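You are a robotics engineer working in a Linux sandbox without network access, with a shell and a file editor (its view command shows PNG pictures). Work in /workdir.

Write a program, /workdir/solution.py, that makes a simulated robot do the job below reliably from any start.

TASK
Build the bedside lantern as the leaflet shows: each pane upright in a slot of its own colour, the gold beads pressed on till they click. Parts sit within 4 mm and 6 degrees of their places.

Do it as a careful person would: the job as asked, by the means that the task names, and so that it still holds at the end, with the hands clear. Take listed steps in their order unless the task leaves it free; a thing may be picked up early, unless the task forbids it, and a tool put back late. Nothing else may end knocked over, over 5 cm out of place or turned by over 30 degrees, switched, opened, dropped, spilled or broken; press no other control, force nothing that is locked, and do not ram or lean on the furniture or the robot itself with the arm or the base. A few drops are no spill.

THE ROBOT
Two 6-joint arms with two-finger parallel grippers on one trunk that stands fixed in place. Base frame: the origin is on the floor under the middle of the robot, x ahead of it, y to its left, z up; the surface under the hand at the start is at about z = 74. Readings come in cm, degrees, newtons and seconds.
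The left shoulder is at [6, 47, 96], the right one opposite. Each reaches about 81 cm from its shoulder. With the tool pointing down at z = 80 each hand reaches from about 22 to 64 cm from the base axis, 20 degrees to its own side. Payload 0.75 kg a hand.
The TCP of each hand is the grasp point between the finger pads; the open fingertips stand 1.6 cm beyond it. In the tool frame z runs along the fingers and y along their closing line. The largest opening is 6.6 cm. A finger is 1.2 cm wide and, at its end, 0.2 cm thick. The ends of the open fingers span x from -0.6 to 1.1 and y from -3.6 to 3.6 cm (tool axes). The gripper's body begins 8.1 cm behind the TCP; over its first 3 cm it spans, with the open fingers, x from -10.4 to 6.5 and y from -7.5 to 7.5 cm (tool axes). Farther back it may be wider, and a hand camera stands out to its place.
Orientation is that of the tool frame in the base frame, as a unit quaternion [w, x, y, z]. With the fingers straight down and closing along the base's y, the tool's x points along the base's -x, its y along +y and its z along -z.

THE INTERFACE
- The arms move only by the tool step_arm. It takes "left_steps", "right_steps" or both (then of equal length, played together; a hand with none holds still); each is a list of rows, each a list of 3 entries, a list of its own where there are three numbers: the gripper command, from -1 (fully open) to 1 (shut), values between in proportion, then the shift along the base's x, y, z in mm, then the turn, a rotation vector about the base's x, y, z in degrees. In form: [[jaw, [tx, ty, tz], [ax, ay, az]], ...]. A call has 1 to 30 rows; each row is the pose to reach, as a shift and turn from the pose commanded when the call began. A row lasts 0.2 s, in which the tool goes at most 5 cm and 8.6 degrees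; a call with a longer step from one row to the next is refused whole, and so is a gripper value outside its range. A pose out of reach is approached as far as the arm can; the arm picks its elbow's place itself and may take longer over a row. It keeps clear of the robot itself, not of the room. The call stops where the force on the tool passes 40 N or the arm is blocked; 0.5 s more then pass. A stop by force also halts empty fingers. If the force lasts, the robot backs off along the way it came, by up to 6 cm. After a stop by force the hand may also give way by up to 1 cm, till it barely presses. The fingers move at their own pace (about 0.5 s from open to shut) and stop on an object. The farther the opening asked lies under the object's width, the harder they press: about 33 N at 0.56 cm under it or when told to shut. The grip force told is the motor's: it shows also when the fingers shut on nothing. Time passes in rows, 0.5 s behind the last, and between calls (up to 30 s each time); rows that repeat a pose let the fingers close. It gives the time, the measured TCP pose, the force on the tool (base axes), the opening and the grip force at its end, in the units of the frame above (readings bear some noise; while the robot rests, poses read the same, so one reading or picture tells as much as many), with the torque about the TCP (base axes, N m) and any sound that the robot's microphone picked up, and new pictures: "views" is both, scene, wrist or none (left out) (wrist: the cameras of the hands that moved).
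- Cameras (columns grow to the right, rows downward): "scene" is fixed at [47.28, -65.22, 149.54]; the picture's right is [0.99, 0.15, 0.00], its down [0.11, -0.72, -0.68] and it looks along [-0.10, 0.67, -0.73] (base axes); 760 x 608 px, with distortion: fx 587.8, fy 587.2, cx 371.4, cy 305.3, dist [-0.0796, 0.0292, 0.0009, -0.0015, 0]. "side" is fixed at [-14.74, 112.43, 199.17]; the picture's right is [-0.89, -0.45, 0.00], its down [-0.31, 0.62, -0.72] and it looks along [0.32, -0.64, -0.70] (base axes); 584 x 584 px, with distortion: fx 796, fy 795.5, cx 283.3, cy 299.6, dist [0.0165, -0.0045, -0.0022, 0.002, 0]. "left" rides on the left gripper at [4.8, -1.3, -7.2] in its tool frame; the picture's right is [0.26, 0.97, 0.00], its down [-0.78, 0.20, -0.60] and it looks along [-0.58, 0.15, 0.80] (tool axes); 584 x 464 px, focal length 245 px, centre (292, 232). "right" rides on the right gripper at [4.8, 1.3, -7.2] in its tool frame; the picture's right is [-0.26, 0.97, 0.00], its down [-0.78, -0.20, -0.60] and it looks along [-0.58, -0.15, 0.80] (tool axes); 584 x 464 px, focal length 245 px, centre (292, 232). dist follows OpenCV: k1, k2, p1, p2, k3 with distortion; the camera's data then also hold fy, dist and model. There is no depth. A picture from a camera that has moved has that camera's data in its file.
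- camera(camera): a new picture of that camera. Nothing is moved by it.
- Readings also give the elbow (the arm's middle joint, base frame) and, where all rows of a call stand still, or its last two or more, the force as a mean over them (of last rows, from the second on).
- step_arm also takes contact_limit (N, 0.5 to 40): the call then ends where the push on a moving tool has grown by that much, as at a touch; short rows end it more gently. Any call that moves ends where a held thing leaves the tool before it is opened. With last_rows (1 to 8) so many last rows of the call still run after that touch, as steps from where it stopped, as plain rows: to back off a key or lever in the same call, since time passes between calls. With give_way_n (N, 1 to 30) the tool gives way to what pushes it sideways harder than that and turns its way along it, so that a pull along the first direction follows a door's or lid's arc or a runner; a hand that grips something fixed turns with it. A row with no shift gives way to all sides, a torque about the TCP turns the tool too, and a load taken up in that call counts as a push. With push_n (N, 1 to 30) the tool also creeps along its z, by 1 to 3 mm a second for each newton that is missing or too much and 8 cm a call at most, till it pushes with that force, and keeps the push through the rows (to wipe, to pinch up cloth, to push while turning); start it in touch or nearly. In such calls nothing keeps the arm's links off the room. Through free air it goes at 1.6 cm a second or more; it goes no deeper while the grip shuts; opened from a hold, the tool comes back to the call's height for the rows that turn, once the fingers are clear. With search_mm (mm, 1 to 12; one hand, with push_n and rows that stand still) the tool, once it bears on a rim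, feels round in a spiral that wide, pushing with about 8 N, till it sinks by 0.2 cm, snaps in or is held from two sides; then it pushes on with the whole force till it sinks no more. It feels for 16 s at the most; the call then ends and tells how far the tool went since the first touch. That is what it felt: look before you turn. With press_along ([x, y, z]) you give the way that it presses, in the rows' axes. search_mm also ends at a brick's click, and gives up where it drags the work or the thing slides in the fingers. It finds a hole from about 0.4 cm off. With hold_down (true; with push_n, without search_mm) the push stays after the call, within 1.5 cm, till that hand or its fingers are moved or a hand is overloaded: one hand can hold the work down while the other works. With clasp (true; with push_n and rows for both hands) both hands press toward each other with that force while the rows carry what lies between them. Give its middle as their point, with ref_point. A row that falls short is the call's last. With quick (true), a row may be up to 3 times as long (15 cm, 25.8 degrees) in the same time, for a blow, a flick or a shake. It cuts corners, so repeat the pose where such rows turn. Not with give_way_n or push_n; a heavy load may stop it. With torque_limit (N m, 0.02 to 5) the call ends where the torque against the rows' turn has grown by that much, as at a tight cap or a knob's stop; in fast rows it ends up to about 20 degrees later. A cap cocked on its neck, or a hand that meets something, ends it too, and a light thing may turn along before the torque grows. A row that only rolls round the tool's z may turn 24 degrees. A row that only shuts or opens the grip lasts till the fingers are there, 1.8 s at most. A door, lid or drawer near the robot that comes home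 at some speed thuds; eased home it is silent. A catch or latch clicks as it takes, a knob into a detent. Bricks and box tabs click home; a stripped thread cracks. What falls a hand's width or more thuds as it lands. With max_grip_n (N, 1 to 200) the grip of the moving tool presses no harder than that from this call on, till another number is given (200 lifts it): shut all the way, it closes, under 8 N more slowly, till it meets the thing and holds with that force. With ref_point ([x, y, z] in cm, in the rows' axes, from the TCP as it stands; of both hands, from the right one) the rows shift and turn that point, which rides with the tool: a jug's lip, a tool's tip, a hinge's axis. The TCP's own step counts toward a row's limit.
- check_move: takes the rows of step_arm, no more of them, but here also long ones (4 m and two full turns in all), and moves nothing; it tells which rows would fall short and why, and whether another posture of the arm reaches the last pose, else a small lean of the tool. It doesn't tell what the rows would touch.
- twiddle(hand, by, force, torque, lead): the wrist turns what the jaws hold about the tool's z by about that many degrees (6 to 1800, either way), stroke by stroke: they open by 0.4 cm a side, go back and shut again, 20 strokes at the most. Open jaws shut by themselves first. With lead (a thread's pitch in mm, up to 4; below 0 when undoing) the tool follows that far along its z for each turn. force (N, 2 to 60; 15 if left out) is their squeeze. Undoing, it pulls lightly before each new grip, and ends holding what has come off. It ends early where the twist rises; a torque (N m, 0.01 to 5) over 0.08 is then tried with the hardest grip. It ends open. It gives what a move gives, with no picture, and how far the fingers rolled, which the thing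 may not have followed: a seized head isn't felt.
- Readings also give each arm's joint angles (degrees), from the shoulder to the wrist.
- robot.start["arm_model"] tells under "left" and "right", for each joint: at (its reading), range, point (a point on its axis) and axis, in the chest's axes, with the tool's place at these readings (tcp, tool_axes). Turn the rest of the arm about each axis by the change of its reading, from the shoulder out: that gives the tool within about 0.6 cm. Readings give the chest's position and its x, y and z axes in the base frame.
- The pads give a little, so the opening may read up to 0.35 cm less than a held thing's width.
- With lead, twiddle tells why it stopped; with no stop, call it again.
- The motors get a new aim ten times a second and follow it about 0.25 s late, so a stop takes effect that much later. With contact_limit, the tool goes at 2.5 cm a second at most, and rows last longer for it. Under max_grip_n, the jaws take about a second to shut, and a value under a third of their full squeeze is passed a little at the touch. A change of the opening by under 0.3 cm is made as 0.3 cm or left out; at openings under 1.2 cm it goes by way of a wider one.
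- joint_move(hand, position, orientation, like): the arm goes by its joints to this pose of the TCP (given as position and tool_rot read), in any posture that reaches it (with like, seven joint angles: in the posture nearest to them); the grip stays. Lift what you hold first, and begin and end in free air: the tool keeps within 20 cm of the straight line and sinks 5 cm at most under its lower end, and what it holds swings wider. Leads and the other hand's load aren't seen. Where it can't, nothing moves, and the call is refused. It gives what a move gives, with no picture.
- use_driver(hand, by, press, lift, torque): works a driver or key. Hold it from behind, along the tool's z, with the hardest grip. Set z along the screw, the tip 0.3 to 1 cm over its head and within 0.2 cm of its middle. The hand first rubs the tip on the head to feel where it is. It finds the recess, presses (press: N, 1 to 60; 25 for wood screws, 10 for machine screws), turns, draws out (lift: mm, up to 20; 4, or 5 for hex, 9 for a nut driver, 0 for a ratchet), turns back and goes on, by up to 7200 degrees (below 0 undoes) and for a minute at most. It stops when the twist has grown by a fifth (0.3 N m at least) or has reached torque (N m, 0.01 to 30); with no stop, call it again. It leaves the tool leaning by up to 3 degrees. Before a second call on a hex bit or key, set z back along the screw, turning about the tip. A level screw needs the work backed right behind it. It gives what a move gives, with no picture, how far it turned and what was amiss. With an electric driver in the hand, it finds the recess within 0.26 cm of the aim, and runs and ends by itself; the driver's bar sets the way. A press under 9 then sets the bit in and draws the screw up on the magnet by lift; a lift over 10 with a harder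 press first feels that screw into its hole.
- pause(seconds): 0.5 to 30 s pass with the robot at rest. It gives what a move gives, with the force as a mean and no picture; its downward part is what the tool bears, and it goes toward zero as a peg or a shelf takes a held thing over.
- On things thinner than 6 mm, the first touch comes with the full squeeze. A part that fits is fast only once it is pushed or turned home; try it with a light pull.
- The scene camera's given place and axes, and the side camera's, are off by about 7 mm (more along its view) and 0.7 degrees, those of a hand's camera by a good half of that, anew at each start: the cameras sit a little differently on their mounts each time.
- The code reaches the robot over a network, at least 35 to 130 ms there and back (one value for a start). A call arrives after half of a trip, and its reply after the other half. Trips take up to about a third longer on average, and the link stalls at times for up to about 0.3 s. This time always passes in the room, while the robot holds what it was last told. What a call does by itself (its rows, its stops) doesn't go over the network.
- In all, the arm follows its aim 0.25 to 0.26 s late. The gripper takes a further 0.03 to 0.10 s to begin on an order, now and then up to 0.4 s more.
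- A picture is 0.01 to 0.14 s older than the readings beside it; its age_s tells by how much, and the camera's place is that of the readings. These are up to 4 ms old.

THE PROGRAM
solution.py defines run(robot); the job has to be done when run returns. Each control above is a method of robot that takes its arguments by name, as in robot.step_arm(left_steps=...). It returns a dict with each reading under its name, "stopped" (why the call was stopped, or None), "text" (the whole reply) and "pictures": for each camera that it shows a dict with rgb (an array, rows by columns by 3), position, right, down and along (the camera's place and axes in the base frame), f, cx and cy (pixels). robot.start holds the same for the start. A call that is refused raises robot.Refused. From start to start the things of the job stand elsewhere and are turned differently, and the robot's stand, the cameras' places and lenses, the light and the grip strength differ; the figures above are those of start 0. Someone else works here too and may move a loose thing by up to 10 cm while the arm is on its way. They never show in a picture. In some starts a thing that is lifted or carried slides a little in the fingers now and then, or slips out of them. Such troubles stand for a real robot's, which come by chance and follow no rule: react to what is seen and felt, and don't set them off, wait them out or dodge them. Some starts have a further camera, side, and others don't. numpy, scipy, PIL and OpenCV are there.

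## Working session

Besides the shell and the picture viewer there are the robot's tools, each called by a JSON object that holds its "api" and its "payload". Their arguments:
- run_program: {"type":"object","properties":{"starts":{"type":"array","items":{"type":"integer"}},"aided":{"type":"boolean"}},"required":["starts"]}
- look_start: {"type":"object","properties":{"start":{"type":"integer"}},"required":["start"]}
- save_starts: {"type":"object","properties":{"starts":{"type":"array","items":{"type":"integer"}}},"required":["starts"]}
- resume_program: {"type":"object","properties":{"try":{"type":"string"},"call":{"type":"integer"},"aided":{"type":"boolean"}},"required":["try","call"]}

Start 0 reads:
time_s: 0.0
left_position: [31.89, 15.26, 102.37]
left_tool_rot: [-0.005, 0.001, 1.0, 0.007]
left_contact_force: [-0.1, -0.2, -0.3]
left_ft_torque: [0.01, 0.0, 0.0]
left_grip_width: 6.6
left_gripper_force: 0.1
left_joint angles: [50.8, 10.7, 0.0, 83.3, 0.0, 87.1, 50.6]
left_elbow: [13.2, 38.2, 124.41]
right_position: [32.76, -12.88, 104.01]
right_tool_rot: [-0.006, -0.002, 1.0, -0.006]
right_contact_force: [-0.5, -1.5, -0.8]
right_ft_torque: [0.02, -0.01, -0.01]
right_grip_width: 6.6
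right_gripper_force: 0.1
right_joint angles: [51.8, 15.4, 0.0, 73.3, 0.1, 92.3, 51.6]
right_elbow: [14.51, -36.2, 123.3]
chest position: [-0.0, -0.01, 96.01]
chest axes: [[1.0, 0.0, 0.0], [0.0, 1.0, 0.0], [0.0, 0.0, 1.0]]
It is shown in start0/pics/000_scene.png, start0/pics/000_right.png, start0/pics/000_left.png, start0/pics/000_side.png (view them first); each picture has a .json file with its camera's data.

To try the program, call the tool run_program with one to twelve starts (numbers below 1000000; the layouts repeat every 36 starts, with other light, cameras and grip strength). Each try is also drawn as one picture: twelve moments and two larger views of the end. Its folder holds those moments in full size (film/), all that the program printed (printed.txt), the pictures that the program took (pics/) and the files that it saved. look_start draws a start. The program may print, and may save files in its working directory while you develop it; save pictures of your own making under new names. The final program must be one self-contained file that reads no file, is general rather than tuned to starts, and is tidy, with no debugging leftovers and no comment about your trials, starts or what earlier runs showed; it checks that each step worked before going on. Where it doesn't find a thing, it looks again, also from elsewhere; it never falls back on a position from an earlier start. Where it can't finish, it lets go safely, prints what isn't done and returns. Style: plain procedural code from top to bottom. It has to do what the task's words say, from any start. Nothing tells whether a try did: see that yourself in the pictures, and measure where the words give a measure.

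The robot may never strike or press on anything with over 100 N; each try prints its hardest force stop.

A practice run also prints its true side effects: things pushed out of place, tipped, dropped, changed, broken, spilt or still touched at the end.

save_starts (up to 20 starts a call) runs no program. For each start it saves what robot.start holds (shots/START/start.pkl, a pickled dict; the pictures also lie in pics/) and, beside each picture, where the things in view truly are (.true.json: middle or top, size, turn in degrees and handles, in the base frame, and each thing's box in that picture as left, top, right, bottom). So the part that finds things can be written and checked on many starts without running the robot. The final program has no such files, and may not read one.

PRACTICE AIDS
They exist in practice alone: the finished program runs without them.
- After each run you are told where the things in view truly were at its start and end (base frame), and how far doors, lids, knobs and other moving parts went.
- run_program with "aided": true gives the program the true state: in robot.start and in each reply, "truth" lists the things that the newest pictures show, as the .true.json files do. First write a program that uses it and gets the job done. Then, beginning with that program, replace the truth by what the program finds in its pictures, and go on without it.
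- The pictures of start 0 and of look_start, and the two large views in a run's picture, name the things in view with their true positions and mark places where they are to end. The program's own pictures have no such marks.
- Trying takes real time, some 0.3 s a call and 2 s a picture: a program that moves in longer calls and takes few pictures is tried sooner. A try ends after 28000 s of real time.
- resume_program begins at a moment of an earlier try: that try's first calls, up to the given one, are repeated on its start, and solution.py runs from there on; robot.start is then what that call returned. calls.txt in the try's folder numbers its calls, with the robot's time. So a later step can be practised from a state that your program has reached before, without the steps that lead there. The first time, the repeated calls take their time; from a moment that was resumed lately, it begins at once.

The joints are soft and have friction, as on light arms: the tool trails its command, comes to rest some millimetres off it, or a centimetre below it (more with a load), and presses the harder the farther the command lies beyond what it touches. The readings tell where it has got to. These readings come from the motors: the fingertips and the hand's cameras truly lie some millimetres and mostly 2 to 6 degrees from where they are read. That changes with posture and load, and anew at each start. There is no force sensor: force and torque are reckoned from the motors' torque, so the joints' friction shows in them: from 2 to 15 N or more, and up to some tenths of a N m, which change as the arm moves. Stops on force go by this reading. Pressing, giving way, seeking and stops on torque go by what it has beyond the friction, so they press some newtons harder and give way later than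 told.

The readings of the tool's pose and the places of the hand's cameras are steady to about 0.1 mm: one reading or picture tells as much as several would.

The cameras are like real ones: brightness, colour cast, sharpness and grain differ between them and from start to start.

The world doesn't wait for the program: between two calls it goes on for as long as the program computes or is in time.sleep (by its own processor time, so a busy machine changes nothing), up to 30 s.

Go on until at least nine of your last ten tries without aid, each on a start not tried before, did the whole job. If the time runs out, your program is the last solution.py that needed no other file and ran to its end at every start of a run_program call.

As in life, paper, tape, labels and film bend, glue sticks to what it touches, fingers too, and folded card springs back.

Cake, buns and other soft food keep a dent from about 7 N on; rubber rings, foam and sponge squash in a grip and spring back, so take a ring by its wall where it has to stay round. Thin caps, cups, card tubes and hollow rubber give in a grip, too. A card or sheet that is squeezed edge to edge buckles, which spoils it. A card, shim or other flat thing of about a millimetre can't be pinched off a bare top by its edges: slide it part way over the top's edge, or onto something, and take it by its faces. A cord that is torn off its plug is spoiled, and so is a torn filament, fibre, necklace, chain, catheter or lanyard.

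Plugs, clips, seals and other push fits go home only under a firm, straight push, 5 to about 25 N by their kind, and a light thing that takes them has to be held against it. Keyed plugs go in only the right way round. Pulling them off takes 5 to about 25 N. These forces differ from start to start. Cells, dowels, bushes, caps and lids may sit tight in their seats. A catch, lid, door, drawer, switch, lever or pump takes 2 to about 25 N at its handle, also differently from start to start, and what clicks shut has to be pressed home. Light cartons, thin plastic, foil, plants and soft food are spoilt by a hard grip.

```bash
cd /workdir; ls -laR . | head -50; for f in start0/pics/*.json; do echo $f; cat $f; echo; done; nproc; free -g; python3 -c "import numpy, scipy, cv2, PIL; print(numpy.__version__, scipy.__version__, cv2.__version__, PIL.__version__)"
```

```text
.:
total 16
drwxr-xr-x  4 agent agent 4096 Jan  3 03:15 .
drwxr-xr-x 22 root  root  4096 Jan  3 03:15 ..
drwxr-xr-x  2 agent agent 4096 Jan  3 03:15 pics
drwxr-xr-x  3 agent agent 4096 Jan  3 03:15 start0

./pics:
total 8
drwxr-xr-x 2 agent agent 4096 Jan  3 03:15 .
drwxr-xr-x 4 agent agent 4096 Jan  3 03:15 ..

./start0:
total 12
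drwxr-xr-x 3 agent agent 4096 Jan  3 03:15 .
drwxr-xr-x 4 agent agent 4096 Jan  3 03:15 ..
drwxr-xr-x 2 agent agent 4096 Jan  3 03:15 pics

./start0/pics:
total 2120
drwxr-xr-x 2 agent agent   4096 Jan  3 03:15 .
drwxr-xr-x 3 agent agent   4096 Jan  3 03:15 ..
-rw-r--r-- 1 agent agent    194 Jan  1  1970 000_left.json
-rw-r--r-- 1 agent agent 410380 Jan  1  1970 000_left.png
-rw-r--r-- 1 agent agent    197 Jan  1  1970 000_right.json
-rw-r--r-- 1 agent agent 430146 Jan  1  1970 000_right.png
-rw-r--r-- 1 agent agent    275 Jan  1  1970 000_scene.json
-rw-r--r-- 1 agent agent 733944 Jan  1  1970 000_scene.png
-rw-r--r-- 1 agent agent    277 Jan  1  1970 000_side.json
-rw-r--r-- 1 agent agent 560187 Jan  1  1970 000_side.png
start0/pics/000_left.json
{"position": [27.11, 13.94, 109.57], "right": [-0.2522, 0.9676, 0.0164], "down": [0.7827, 0.194, 0.5915], "along": [0.5691, 0.162, -0.8062], "f": 245.0, "cx": 292.0, "cy": 232.0, "age_s": 0.081}
start0/pics/000_right.json
{"position": [28.04, -11.44, 111.36], "right": [0.2534, 0.9672, -0.0156], "down": [0.7833, -0.1957, 0.59], "along": [0.5676, -0.1618, -0.8073], "f": 245.0, "cx": 292.0, "cy": 232.0, "age_s": 0.104}
start0/pics/000_scene.json
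{"position": [47.28, -65.22, 149.54], "right": [0.9882, 0.1532, 0.0], "down": [0.1123, -0.7248, -0.6797], "along": [-0.1041, 0.6717, -0.7335], "f": 587.8, "cx": 371.4, "cy": 305.3, "fy": 587.2, "dist": [-0.0796, 0.0292, 0.0009, -0.0015, 0], "model": "radial", "age_s": 0.097}
start0/pics/000_side.json
{"position": [-14.74, 112.43, 199.17], "right": [-0.8929, -0.4503, 0.0], "down": [-0.3135, 0.6217, -0.7178], "along": [0.3232, -0.6409, -0.6963], "f": 796.0, "cx": 283.3, "cy": 299.6, "fy": 795.5, "dist": [0.0165, -0.0045, -0.0022, 0.002, 0], "model": "radial", "age_s": 0.096}
2
               total        used        free      shared  buff/cache   available
Mem:               3           0           3           0           0           3
Swap:              0           0           0
2.3.5 1.16.1 4.12.0 12.3.0
```

View /workdir/start0/pics/000_scene.png

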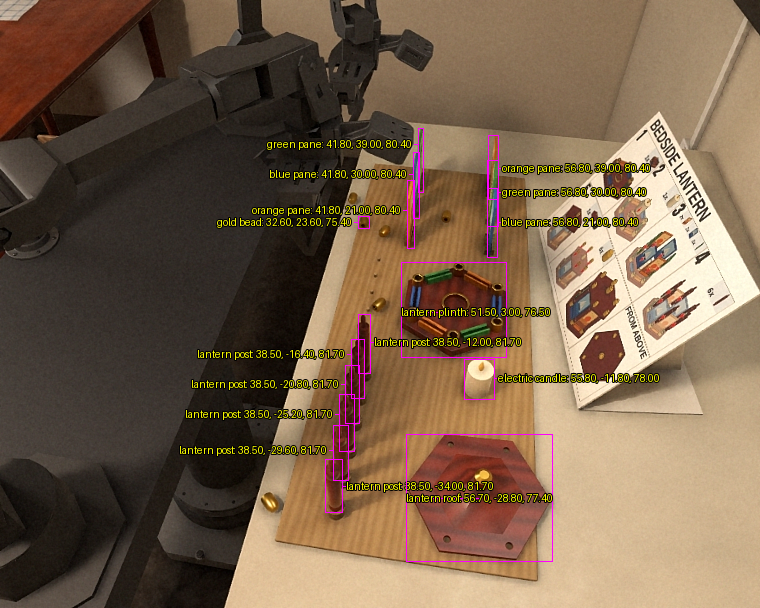

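View /workdir/start0/pics/000_right.png

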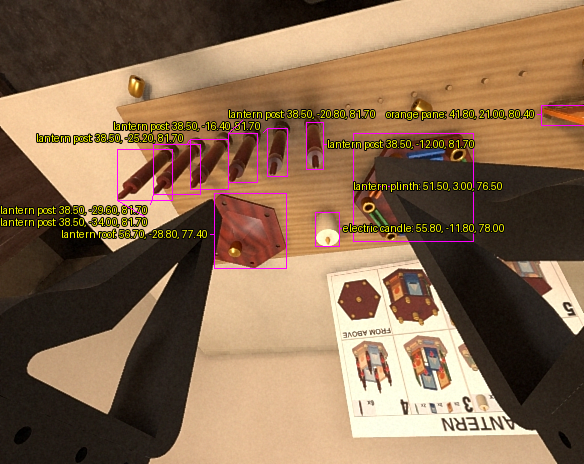

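View /workdir/start0/pics/000_left.png

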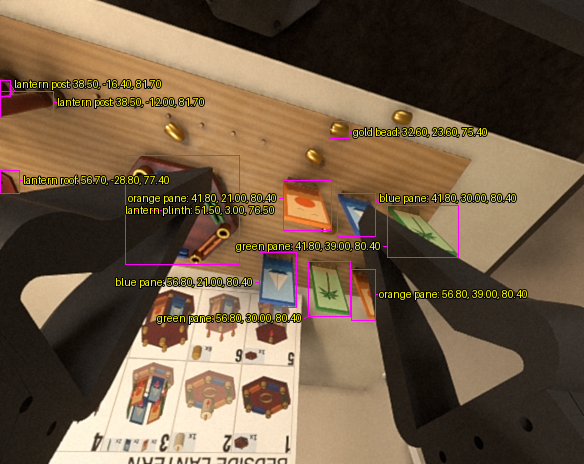

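View /workdir/start0/pics/000_side.png

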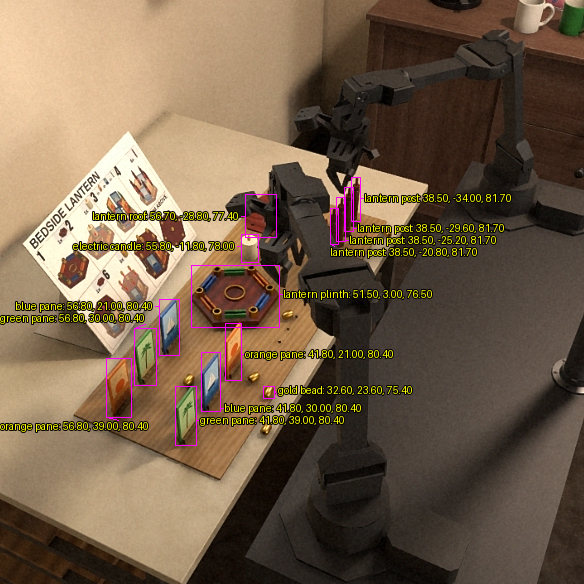

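{"api": "save_starts", "payload": {"starts": [0,1,2,3,4,5,6,7,8,9,10,11,12,13,14,15,16,17,18,19]}}

```text
shots/0: start.pkl, pics/000_scene.true.json, pics/000_right.true.json, pics/000_left.true.json, pics/000_side.true.json
shots/1: start.pkl, pics/000_scene.true.json, pics/000_right.true.json, pics/000_left.true.json, pics/000_side.true.json
shots/2: start.pkl, pics/000_scene.true.json, pics/000_right.true.json, pics/000_left.true.json, pics/000_side.true.json
shots/3: start.pkl, pics/000_scene.true.json, pics/000_right.true.json, pics/000_left.true.json, pics/000_side.true.json
shots/4: start.pkl, pics/000_scene.true.json, pics/000_right.true.json, pics/000_left.true.json, pics/000_side.true.json
shots/5: start.pkl, pics/000_scene.true.json, pics/000_right.true.json, pics/000_left.true.json, pics/000_side.true.json
shots/6: start.pkl, pics/000_scene.true.json, pics/000_right.true.json, pics/000_left.true.json, pics/000_side.true.json
shots/7: start.pkl, pics/000_scene.true.json, pics/000_right.true.json, pics/000_left.true.json, pics/000_side.true.json
shots/8: start.pkl, pics/000_scene.true.json, pics/000_right.true.json, pics/000_left.true.json, pics/000_side.true.json
shots/9: start.pkl, pics/000_scene.true.json, pics/000_right.true.json, pics/000_left.true.json, pics/000_side.true.json
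shots/10: start.pkl, pics/000_scene.true.json, pics/000_right.true.json, pics/000_left.true.json, pics/000_side.true.json
shots/11: start.pkl, pics/000_scene.true.json, pics/000_right.true.json, pics/000_left.true.json, pics/000_side.true.json
shots/12: start.pkl, pics/000_scene.true.json, pics/000_right.true.json, pics/000_left.true.json, pics/000_side.true.json
shots/13: start.pkl, pics/000_scene.true.json, pics/000_right.true.json, pics/000_left.true.json, pics/000_side.true.json
shots/14: start.pkl, pics/000_scene.true.json, pics/000_right.true.json, pics/000_left.true.json, pics/000_side.true.json
shots/15: start.pkl, pics/000_scene.true.json, pics/000_right.true.json, pics/000_left.true.json, pics/000_side.true.json
shots/16: start.pkl, pics/000_scene.true.json, pics/000_right.true.json, pics/000_left.true.json, pics/000_side.true.json
shots/17: start.pkl, pics/000_scene.true.json, pics/000_right.true.json, pics/000_left.true.json, pics/000_side.true.json
shots/18: start.pkl, pics/000_scene.true.json, pics/000_right.true.json, pics/000_left.true.json, pics/000_side.true.json
shots/19: start.pkl, pics/000_scene.true.json, pics/000_right.true.json, pics/000_left.true.json, pics/000_side.true.json
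```

{"api": "look_start", "payload": {"start": 1}}

```text
time_s: 0.0
left_position: [45.8, 36.44, 102.73]
left_tool_rot: [-0.007, 0.0, 1.0, 0.003]
left_contact_force: [0.3, 0.2, 0.4]
left_ft_torque: [-0.02, -0.03, -0.01]
left_grip_width: 6.61
left_gripper_force: 0.1
left_joint angles: [14.9, 10.9, 0.0, 82.2, -0.1, 87.8, 14.8]
left_elbow: [17.22, 43.99, 124.31]
right_position: [34.53, -6.64, 98.72]
right_tool_rot: [-0.006, -0.003, 1.0, -0.007]
right_contact_force: [0.4, 0.1, -0.9]
right_ft_torque: [0.0, 0.0, -0.01]
right_grip_width: 6.61
right_gripper_force: 0.0
right_joint angles: [54.7, 29.1, 0.0, 62.0, 0.1, 89.9, 54.4]
right_elbow: [17.4, -30.81, 119.3]
chest position: [-0.0, -0.0, 95.99]
chest axes: [[1.0, 0.0, 0.0], [0.0, 1.0, 0.0], [0.0, 0.0, 1.0]]
pictures: runs/002_start1/pics/000_scene.png, runs/002_start1/pics/000_right.png, runs/002_start1/pics/000_left.png, runs/002_start1/pics/000_side.png
```

```bash
cd /workdir; ls -la shots/0 shots/0/pics; for c in scene left right side; do echo $c; cat shots/0/pics/000_$c.true.json; echo; done; python3 -c "
import pickle
d=pickle.load(open('shots/0/start.pkl','rb'))
for k,v in d.items():
    if k=='pictures':
        for c,p in v.items(): print(c,{a:(b if a!='rgb' else b.shape) for a,b in p.items()})
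    else: print(k,':',v)
"
```

```text
shots/0:
total 3960
drwxr-xr-x  3 agent agent    4096 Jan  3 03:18 .
drwxr-xr-x 22 agent agent    4096 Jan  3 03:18 ..
drwxr-xr-x  2 agent agent    4096 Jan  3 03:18 pics
-rw-r--r--  1 agent agent 4040550 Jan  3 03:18 start.pkl

shots/0/pics:
total 2196
drwxr-xr-x 2 agent agent   4096 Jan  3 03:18 .
drwxr-xr-x 3 agent agent   4096 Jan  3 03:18 ..
-rw-r--r-- 1 agent agent    194 Jan  1  1970 000_left.json
-rw-r--r-- 1 agent agent 416896 Jan  1  1970 000_left.png
-rw-r--r-- 1 agent agent   2490 Jan  1  1970 000_left.true.json
-rw-r--r-- 1 agent agent    197 Jan  1  1970 000_right.json
-rw-r--r-- 1 agent agent 443519 Jan  1  1970 000_right.png
-rw-r--r-- 1 agent agent   2473 Jan  1  1970 000_right.true.json
-rw-r--r-- 1 agent agent    275 Jan  1  1970 000_scene.json
-rw-r--r-- 1 agent agent 758112 Jan  1  1970 000_scene.png
-rw-r--r-- 1 agent agent   2647 Jan  1  1970 000_scene.true.json
-rw-r--r-- 1 agent agent    277 Jan  1  1970 000_side.json
-rw-r--r-- 1 agent agent 578220 Jan  1  1970 000_side.png
-rw-r--r-- 1 agent agent   2589 Jan  1  1970 000_side.true.json
scene
{"time_s": 0.0, "things": [{"name": "lantern plinth", "centre": [51.5, 3.0, 76.5], "size": [19.6, 17.0, 3.8], "yaw": -90.0, "tilt": 0, "foot_top_z": [74.6, 78.4], "box": [401, 262, 506, 357]}, {"name": "electric candle", "centre": [55.8, -11.8, 78.0], "size": [3.8, 3.8, 6.8], "yaw": 30.0, "tilt": 0, "foot_top_z": [74.6, 81.4], "box": [464, 359, 494, 399]}, {"name": "lantern post", "centre": [38.5, -12.0, 81.7], "size": [1.7, 1.7, 14.2], "yaw": -90.0, "tilt": 0, "foot_top_z": [74.6, 88.8], "box": [358, 314, 370, 373]}, {"name": "lantern post", "centre": [38.5, -16.4, 81.7], "size": [1.7, 1.7, 14.2], "yaw": -90.0, "tilt": 0, "foot_top_z": [74.6, 88.8], "box": [351, 339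, 364, 398]}, {"name": "lantern post", "centre": [38.5, -20.8, 81.7], "size": [1.7, 1.7, 14.2], "yaw": -90.0, "tilt": 0, "foot_top_z": [74.6, 88.8], "box": [345, 365, 359, 423]}, {"name": "lantern post", "centre": [38.5, -25.2, 81.7], "size": [1.7, 1.7, 14.2], "yaw": -90.0, "tilt": 0, "foot_top_z": [74.6, 88.8], "box": [339, 394, 354, 451]}, {"name": "lantern post", "centre": [38.5, -29.6, 81.7], "size": [1.7, 1.7, 14.2], "yaw": -90.0, "tilt": 0, "foot_top_z": [74.6, 88.8], "box": [333, 425, 348, 480]}, {"name": "lantern post", "centre": [38.5, -34.0, 81.7], "size": [1.7, 1.7, 14.2], "yaw": -90.0, "tilt": 0, "foot_top_z": [74.6, 88.8], "box": [325, 459, 342, 512]}, {"name": "green pane", "centre": [41.8, 39.0, 80.4], "size": [5.7, 0.5, 11.6], "yaw": -90.0, "tilt": 2, "foot_top_z": [74.6, 86.3], "box": [418, 128, 423, 192]}, {"name": "blue pane", "centre": [41.8, 30.0, 80.4], "size": [5.7, 0.5, 11.6], "yaw": -90.0, "tilt": 2, "foot_top_z": [74.6, 86.3], "box": [413, 152, 419, 218]}, {"name": "orange pane", "centre": [41.8, 21.0, 80.4], "size": [5.7, 0.5, 11.6], "yaw": -90.0, "tilt": 2, "foot_top_z": [74.6, 86.3], "box": [407, 180, 414, 248]}, {"name": "green pane", "centre": [56.8, 30.0, 80.4], "size": [5.7, 0.5, 11.6], "yaw": -90.0, "tilt": 2, "foot_top_z": [74.6, 86.3], "box": [487, 160, 498, 226]}, {"name": "blue pane", "centre": [56.8, 21.0, 80.4], "size": [5.7, 0.5, 11.6], "yaw": -90.0, "tilt": 2, "foot_top_z": [74.6, 86.3], "box": [487, 188, 497, 257]}, {"name": "orange pane", "centre": [56.8, 39.0, 80.4], "size": [5.7, 0.5, 11.6], "yaw": -90.0, "tilt": 2, "foot_top_z": [74.6, 86.3], "box": [488, 135, 498, 199]}, {"name": "lantern roof", "centre": [56.7, -28.8, 77.4], "size": [18.8, 16.6, 5.7], "yaw": -178.0, "tilt": 0, "foot_top_z": [74.6, 80.3], "box": [406, 434,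 552, 561]}, {"name": "gold bead", "centre": [32.6, 23.6, 75.4], "size": [1.8, 1.8, 2.4], "yaw": 2.0, "tilt": 90, "foot_top_z": [74.3, 76.6], "box": [358, 216, 369, 228]}]}
left
{"time_s": 0.0, "things": [{"name": "lantern plinth", "centre": [51.5, 3.0, 76.5], "size": [19.6, 17.0, 3.8], "yaw": -90.0, "tilt": 0, "foot_top_z": [74.6, 78.4], "box": [125, 155, 239, 264]}, {"name": "electric candle", "centre": [55.8, -11.8, 78.0], "size": [3.8, 3.8, 6.8], "yaw": 30.0, "tilt": 0, "foot_top_z": [74.6, 81.4]}, {"name": "lantern post", "centre": [38.5, -12.0, 81.7], "size": [1.7, 1.7, 14.2], "yaw": -90.0, "tilt": 0, "foot_top_z": [74.6, 88.8], "box": [0, 91, 53, 117]}, {"name": "lantern post", "centre": [38.5, -16.4, 81.7], "size": [1.7, 1.7, 14.2], "yaw": -90.0, "tilt": 0, "foot_top_z": [74.6, 88.8], "box": [0, 80, 10, 96]}, {"name": "lantern post", "centre": [38.5, -20.8, 81.7], "size": [1.7, 1.7, 14.2], "yaw": -90.0, "tilt": 0, "foot_top_z": [74.6, 88.8]}, {"name": "lantern post", "centre": [38.5, -25.2, 81.7], "size": [1.7, 1.7, 14.2], "yaw": -90.0, "tilt": 0, "foot_top_z": [74.6, 88.8]}, {"name": "lantern post", "centre": [38.5, -29.6, 81.7], "size": [1.7, 1.7, 14.2], "yaw": -90.0, "tilt": 0, "foot_top_z": [74.6, 88.8]}, {"name": "lantern post", "centre": [38.5, -34.0, 81.7], "size": [1.7, 1.7, 14.2], "yaw": -90.0, "tilt": 0, "foot_top_z": [74.6, 88.8]}, {"name": "green pane", "centre": [41.8, 39.0, 80.4], "size": [5.7, 0.5, 11.6], "yaw": -90.0, "tilt": 2, "foot_top_z": [74.6, 86.3], "box": [387, 205, 458, 257]}, {"name": "blue pane", "centre": [41.8, 30.0, 80.4], "size": [5.7, 0.5, 11.6], "yaw": -90.0, "tilt": 2, "foot_top_z": [74.6, 86.3], "box": [337, 193, 375, 236]}, {"name": "orange pane", "centre": [41.8, 21.0, 80.4], "size": [5.7, 0.5, 11.6], "yaw": -90.0, "tilt": 2,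 "foot_top_z": [74.6, 86.3], "box": [283, 180, 331, 230]}, {"name": "green pane", "centre": [56.8, 30.0, 80.4], "size": [5.7, 0.5, 11.6], "yaw": -90.0, "tilt": 2, "foot_top_z": [74.6, 86.3], "box": [308, 261, 350, 316]}, {"name": "blue pane", "centre": [56.8, 21.0, 80.4], "size": [5.7, 0.5, 11.6], "yaw": -90.0, "tilt": 2, "foot_top_z": [74.6, 86.3], "box": [259, 252, 296, 307]}, {"name": "orange pane", "centre": [56.8, 39.0, 80.4], "size": [5.7, 0.5, 11.6], "yaw": -90.0, "tilt": 2, "foot_top_z": [74.6, 86.3], "box": [351, 269, 375, 320]}, {"name": "lantern roof", "centre": [56.7, -28.8, 77.4], "size": [18.8, 16.6, 5.7], "yaw": -178.0, "tilt": 0, "foot_top_z": [74.6, 80.3], "box": [0, 170, 19, 193]}, {"name": "gold bead", "centre": [32.6, 23.6, 75.4], "size": [1.8, 1.8, 2.4], "yaw": 2.0, "tilt": 90, "foot_top_z": [74.3, 76.6], "box": [329, 121, 349, 138]}]}
right
{"time_s": 0.0, "things": [{"name": "lantern plinth", "centre": [51.5, 3.0, 76.5], "size": [19.6, 17.0, 3.8], "yaw": -90.0, "tilt": 0, "foot_top_z": [74.6, 78.4], "box": [353, 133, 473, 241]}, {"name": "electric candle", "centre": [55.8, -11.8, 78.0], "size": [3.8, 3.8, 6.8], "yaw": 30.0, "tilt": 0, "foot_top_z": [74.6, 81.4], "box": [315, 212, 339, 246]}, {"name": "lantern post", "centre": [38.5, -12.0, 81.7], "size": [1.7, 1.7, 14.2], "yaw": -90.0, "tilt": 0, "foot_top_z": [74.6, 88.8], "box": [306, 122, 323, 169]}, {"name": "lantern post", "centre": [38.5, -16.4, 81.7], "size": [1.7, 1.7, 14.2], "yaw": -90.0, "tilt": 0, "foot_top_z": [74.6, 88.8], "box": [267, 128, 287, 176]}, {"name": "lantern post", "centre": [38.5, -20.8, 81.7], "size": [1.7, 1.7, 14.2], "yaw": -90.0, "tilt": 0, "foot_top_z": [74.6, 88.8], "box": [228, 133, 257, 182]}, {"name": "lantern post", "centre": [38.5, -25.2, 81.7], "size": [1.7, 1.7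, 14.2], "yaw": -90.0, "tilt": 0, "foot_top_z": [74.6, 88.8], "box": [190, 139, 228, 189]}, {"name": "lantern post", "centre": [38.5, -29.6, 81.7], "size": [1.7, 1.7, 14.2], "yaw": -90.0, "tilt": 0, "foot_top_z": [74.6, 88.8], "box": [153, 144, 200, 194]}, {"name": "lantern post", "centre": [38.5, -34.0, 81.7], "size": [1.7, 1.7, 14.2], "yaw": -90.0, "tilt": 0, "foot_top_z": [74.6, 88.8], "box": [117, 149, 172, 200]}, {"name": "green pane", "centre": [41.8, 39.0, 80.4], "size": [5.7, 0.5, 11.6], "yaw": -90.0, "tilt": 2, "foot_top_z": [74.6, 86.3]}, {"name": "blue pane", "centre": [41.8, 30.0, 80.4], "size": [5.7, 0.5, 11.6], "yaw": -90.0, "tilt": 2, "foot_top_z": [74.6, 86.3]}, {"name": "orange pane", "centre": [41.8, 21.0, 80.4], "size": [5.7, 0.5, 11.6], "yaw": -90.0, "tilt": 2, "foot_top_z": [74.6, 86.3], "box": [541, 105, 584, 125]}, {"name": "green pane", "centre": [56.8, 30.0, 80.4], "size": [5.7, 0.5, 11.6], "yaw": -90.0, "tilt": 2, "foot_top_z": [74.6, 86.3]}, {"name": "blue pane", "centre": [56.8, 21.0, 80.4], "size": [5.7, 0.5, 11.6], "yaw": -90.0, "tilt": 2, "foot_top_z": [74.6, 86.3]}, {"name": "orange pane", "centre": [56.8, 39.0, 80.4], "size": [5.7, 0.5, 11.6], "yaw": -90.0, "tilt": 2, "foot_top_z": [74.6, 86.3]}, {"name": "lantern roof", "centre": [56.7, -28.8, 77.4], "size": [18.8, 16.6, 5.7], "yaw": -178.0, "tilt": 0, "foot_top_z": [74.6, 80.3], "box": [214, 193, 286, 268]}, {"name": "gold bead", "centre": [32.6, 23.6, 75.4], "size": [1.8, 1.8, 2.4], "yaw": 2.0, "tilt": 90, "foot_top_z": [74.3, 76.6]}]}
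side
{"time_s": 0.0, "things": [{"name": "lantern plinth", "centre": [51.5, 3.0, 76.5], "size": [19.6, 17.0, 3.8], "yaw": -90.0, "tilt": 0, "foot_top_z": [74.6, 78.4], "box": [191, 265, 279, 327]}, {"name": "electric candle", "centre": [55.8, -11.8, 78.0], "size": [3.8, 3.8, 6.8], "yaw": 30.0, "tilt": 0, "foot_top_z": [74.6, 81.4], "box": [241, 234, 258, 262]}, {"name": "lantern post", "centre": [38.5, -12.0, 81.7], "size": [1.7, 1.7, 14.2], "yaw": -90.0, "tilt": 0, "foot_top_z": [74.6, 88.8]}, {"name": "lantern post", "centre": [38.5, -16.4, 81.7], "size": [1.7, 1.7, 14.2], "yaw": -90.0, "tilt": 0, "foot_top_z": [74.6, 88.8]}, {"name": "lantern post", "centre": [38.5, -20.8, 81.7], "size": [1.7, 1.7, 14.2], "yaw": -90.0, "tilt": 0, "foot_top_z": [74.6, 88.8], "box": [330, 208, 338, 244]}, {"name": "lantern post", "centre": [38.5, -25.2, 81.7], "size": [1.7, 1.7, 14.2], "yaw": -90.0, "tilt": 0, "foot_top_z": [74.6, 88.8], "box": [336, 197, 345, 241]}, {"name": "lantern post", "centre": [38.5, -29.6, 81.7], "size": [1.7, 1.7, 14.2], "yaw": -90.0, "tilt": 0, "foot_top_z": [74.6, 88.8], "box": [344, 187, 353, 231]}, {"name": "lantern post", "centre": [38.5, -34.0, 81.7], "size": [1.7, 1.7, 14.2], "yaw": -90.0, "tilt": 0, "foot_top_z": [74.6, 88.8], "box": [351, 177, 360, 221]}, {"name": "green pane", "centre": [41.8, 39.0, 80.4], "size": [5.7, 0.5, 11.6], "yaw": -90.0, "tilt": 2, "foot_top_z": [74.6, 86.3], "box": [175, 386, 196, 445]}, {"name": "blue pane", "centre": [41.8, 30.0, 80.4], "size": [5.7, 0.5, 11.6], "yaw": -90.0, "tilt": 2, "foot_top_z": [74.6, 86.3], "box": [201, 352, 220, 411]}, {"name": "orange pane", "centre": [41.8, 21.0, 80.4], "size": [5.7, 0.5, 11.6], "yaw": -90.0, "tilt": 2, "foot_top_z": [74.6, 86.3], "box": [225, 323, 241, 380]}, {"name": "green pane",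 "centre": [56.8, 30.0, 80.4], "size": [5.7, 0.5, 11.6], "yaw": -90.0, "tilt": 2, "foot_top_z": [74.6, 86.3], "box": [134, 328, 156, 385]}, {"name": "blue pane", "centre": [56.8, 21.0, 80.4], "size": [5.7, 0.5, 11.6], "yaw": -90.0, "tilt": 2, "foot_top_z": [74.6, 86.3], "box": [159, 299, 179, 355]}, {"name": "orange pane", "centre": [56.8, 39.0, 80.4], "size": [5.7, 0.5, 11.6], "yaw": -90.0, "tilt": 2, "foot_top_z": [74.6, 86.3], "box": [106, 358, 131, 417]}, {"name": "lantern roof", "centre": [56.7, -28.8, 77.4], "size": [18.8, 16.6, 5.7], "yaw": -178.0, "tilt": 0, "foot_top_z": [74.6, 80.3], "box": [245, 194, 276, 237]}, {"name": "gold bead", "centre": [32.6, 23.6, 75.4], "size": [1.8, 1.8, 2.4], "yaw": 2.0, "tilt": 90, "foot_top_z": [74.3, 76.6], "box": [263, 386, 274, 398]}]}
stopped : None
text : time_s: 0.0
left_position: [31.89, 15.26, 102.37]
left_tool_rot: [-0.005, 0.001, 1.0, 0.007]
left_contact_force: [-0.1, -0.2, -0.3]
left_ft_torque: [0.01, 0.0, 0.0]
left_grip_width: 6.6
left_gripper_force: 0.1
left_joint angles: [50.8, 10.7, 0.0, 83.3, 0.0, 87.1, 50.6]
left_elbow: [13.2, 38.2, 124.41]
right_position: [32.76, -12.88, 104.01]
right_tool_rot: [-0.006, -0.002, 1.0, -0.006]
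right_contact_force: [-0.5, -1.5, -0.8]
right_ft_torque: [0.02, -0.01, -0.01]
right_grip_width: 6.6
right_gripper_force: 0.1
right_joint angles: [51.8, 15.4, 0.0, 73.3, 0.1, 92.3, 51.6]
right_elbow: [14.51, -36.2, 123.3]
chest position: [-0.0, -0.01, 96.01]
chest axes: [[1.0, 0.0, 0.0], [0.0, 1.0, 0.0], [0.0, 0.0, 1.0]]
time_s : 0.0
left_position : [31.89, 15.26, 102.37]
left_tool_rot : [-0.005, 0.001, 1.0, 0.007]
left_contact_force : [-0.1, -0.2, -0.3]
left_ft_torque : [0.01, 0.0, 0.0]
left_grip_width : 6.6
left_gripper_force : 0.1
left_joint angles : [50.8, 10.7, 0.0, 83.3, 0.0, 87.1, 50.6]
left_elbow : [13.2, 38.2, 124.41]
right_position : [32.76, -12.88, 104.01]
right_tool_rot : [-0.006, -0.002, 1.0, -0.006]
right_contact_force : [-0.5, -1.5, -0.8]
right_ft_torque : [0.02, -0.01, -0.01]
right_grip_width : 6.6
right_gripper_force : 0.1
right_joint angles : [51.8, 15.4, 0.0, 73.3, 0.1, 92.3, 51.6]
right_elbow : [14.51, -36.2, 123.3]
chest position : [-0.0, -0.01, 96.01]
chest axes : [[1.0, 0.0, 0.0], [0.0, 1.0, 0.0], [0.0, 0.0, 1.0]]
scene {'position': array([ 47.28, -65.22, 149.54]), 'right': array([0.9882, 0.1532, 0.    ]), 'down': array([ 0.1123, -0.7248, -0.6797]), 'along': array([-0.1041,  0.6717, -0.7335]), 'f': 587.8, 'cx': 371.4, 'cy': 305.3, 'fy': 587.2, 'dist': array([-0.0796,  0.0292,  0.0009, -0.0015,  0.    ]), 'model': 'radial', 'age_s': 0.097, 'rgb': (608, 760, 3)}
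right {'position': array([ 28.04, -11.44, 111.36]), 'right': array([ 0.2534,  0.9672, -0.0156]), 'down': array([ 0.7833, -0.1957,  0.59  ]), 'along': array([ 0.5676, -0.1618, -0.8073]), 'f': 245.0, 'cx': 292.0, 'cy': 232.0, 'age_s': 0.104, 'rgb': (464, 584, 3)}
left {'position': array([ 27.11,  13.94, 109.57]), 'right': array([-0.2522,  0.9676,  0.0164]), 'down': array([0.7827, 0.194 , 0.5915]), 'along': array([ 0.5691,  0.162 , -0.8062]), 'f': 245.0, 'cx': 292.0, 'cy': 232.0, 'age_s': 0.081, 'rgb': (464, 584, 3)}
side {'position': array([-14.74, 112.43, 199.17]), 'right': array([-0.8929, -0.4503,  0.    ]), 'down': array([-0.3135,  0.6217, -0.7178]), 'along': array([ 0.3232, -0.6409, -0.6963]), 'f': 796.0, 'cx': 283.3, 'cy': 299.6, 'fy': 795.5, 'dist': array([ 0.0165, -0.0045, -0.0022,  0.002 ,  0.    ]), 'model': 'radial', 'age_s': 0.096, 'rgb': (584, 584, 3)}
arm_model : {'left': {'at': [50.84, 10.66, 0.0, 83.27, -0.04, 87.12, 50.65], 'range': [[-175.0, 175.0], [-104.0, 70.0], [0.0, 0.0], [2.0, 178.0], [-175.0, 175.0], [-105.0, 126.0], [-175.0, 175.0]], 'point': [[6.0, 47.0, -4.8], [6.0, 47.0, 0.0], [6.0, 47.0, 0.0], [13.2, 38.16, 28.38], [25.8, 22.69, 27.01], [32.1, 14.96, 26.33], [31.99, 15.11, 15.85]], 'axis': [[0.0, 0.0, -1.0], [0.7753, 0.6315, 0.0], [0.0, 0.0, 0.0], [0.7753, 0.6315, 0.0], [-0.6301, 0.7735, 0.0685], [0.7754, 0.6315, 0.0008], [0.0109, -0.0146, 0.9998]], 'slides': [False, False, False, False, False, False, False], 'tcp': [31.89, 15.25, 6.36], 'tool_axes': [[-0.9999, 0.0024, 0.0102], [0.0026, 0.9999, 0.0146], [-0.0101, 0.0146, -0.9998]]}, 'right': {'at': [51.85, 15.41, 0.0, 73.34, 0.12, 92.26, 51.58], 'range': [[-175.0, 175.0], [-104.0, 70.0], [0.0, 0.0], [2.0, 178.0], [-175.0, 175.0], [-105.0, 126.0], [-175.0, 175.0]], 'point': [[6.0, -47.0, -4.81],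 [6.0, -47.0, 0.0], [6.0, -47.0, 0.0], [14.47, -36.22, 27.34], [26.82, -20.49, 27.77], [33.0, -12.63, 27.99], [32.87, -12.76, 17.52]], 'axis': [[0.0, 0.0, 1.0], [-0.7864, 0.6177, 0.0], [0.0, 0.0, 0.0], [-0.7864, 0.6177, 0.0], [0.6176, 0.7862, 0.0218], [-0.7864, 0.6177, 0.0021], [-0.0126, -0.0126, -0.9998]], 'slides': [False, False, False, False, False, False, False], 'tcp': [32.75, -12.88, 8.02], 'tool_axes': [[-0.9999, -0.0039, 0.0118], [-0.0041, 0.9999, -0.0125], [-0.0118, -0.0126, -0.9999]]}}
```

View /workdir/runs/002_start1/pics/000_scene.png

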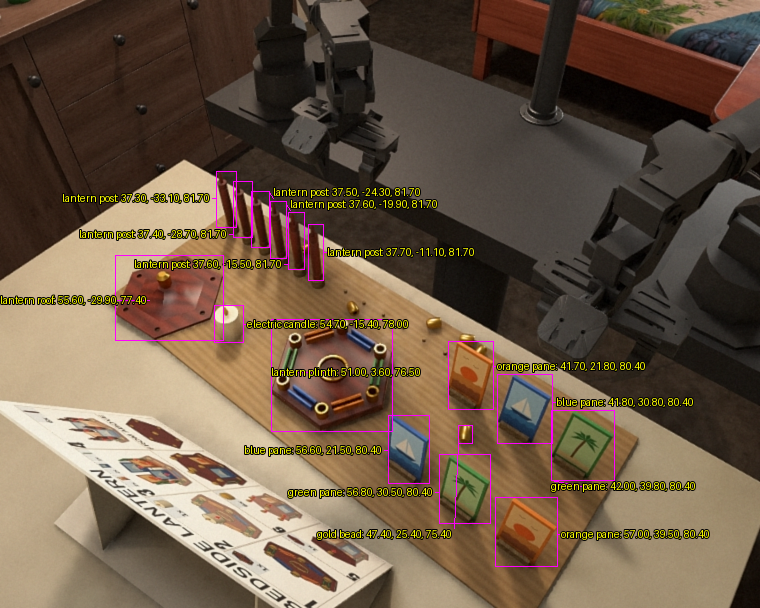

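{"api": "save_starts", "payload": {"starts": [20,21,22,23,24,25,26,27,28,29,30,31,32,33,34,35]}}

```text
shots/20: start.pkl, pics/000_scene.true.json, pics/000_right.true.json, pics/000_left.true.json, pics/000_side.true.json
shots/21: start.pkl, pics/000_scene.true.json, pics/000_right.true.json, pics/000_left.true.json, pics/000_side.true.json
shots/22: start.pkl, pics/000_scene.true.json, pics/000_right.true.json, pics/000_left.true.json, pics/000_side.true.json
shots/23: start.pkl, pics/000_scene.true.json, pics/000_right.true.json, pics/000_left.true.json, pics/000_side.true.json
shots/24: start.pkl, pics/000_scene.true.json, pics/000_right.true.json, pics/000_left.true.json, pics/000_side.true.json
shots/25: start.pkl, pics/000_scene.true.json, pics/000_right.true.json, pics/000_left.true.json, pics/000_side.true.json
shots/26: start.pkl, pics/000_scene.true.json, pics/000_right.true.json, pics/000_left.true.json, pics/000_side.true.json
shots/27: start.pkl, pics/000_scene.true.json, pics/000_right.true.json, pics/000_left.true.json, pics/000_side.true.json
shots/28: start.pkl, pics/000_scene.true.json, pics/000_right.true.json, pics/000_left.true.json, pics/000_side.true.json
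shots/29: start.pkl, pics/000_scene.true.json, pics/000_right.true.json, pics/000_left.true.json, pics/000_side.true.json
shots/30: start.pkl, pics/000_scene.true.json, pics/000_right.true.json, pics/000_left.true.json, pics/000_side.true.json
shots/31: start.pkl, pics/000_scene.true.json, pics/000_right.true.json, pics/000_left.true.json, pics/000_side.true.json
shots/32: start.pkl, pics/000_scene.true.json, pics/000_right.true.json, pics/000_left.true.json, pics/000_side.true.json
shots/33: start.pkl, pics/000_scene.true.json, pics/000_right.true.json, pics/000_left.true.json, pics/000_side.true.json
shots/34: start.pkl, pics/000_scene.true.json, pics/000_right.true.json, pics/000_left.true.json, pics/000_side.true.json
shots/35: start.pkl, pics/000_scene.true.json, pics/000_right.true.json, pics/000_left.true.json, pics/000_side.true.json
```

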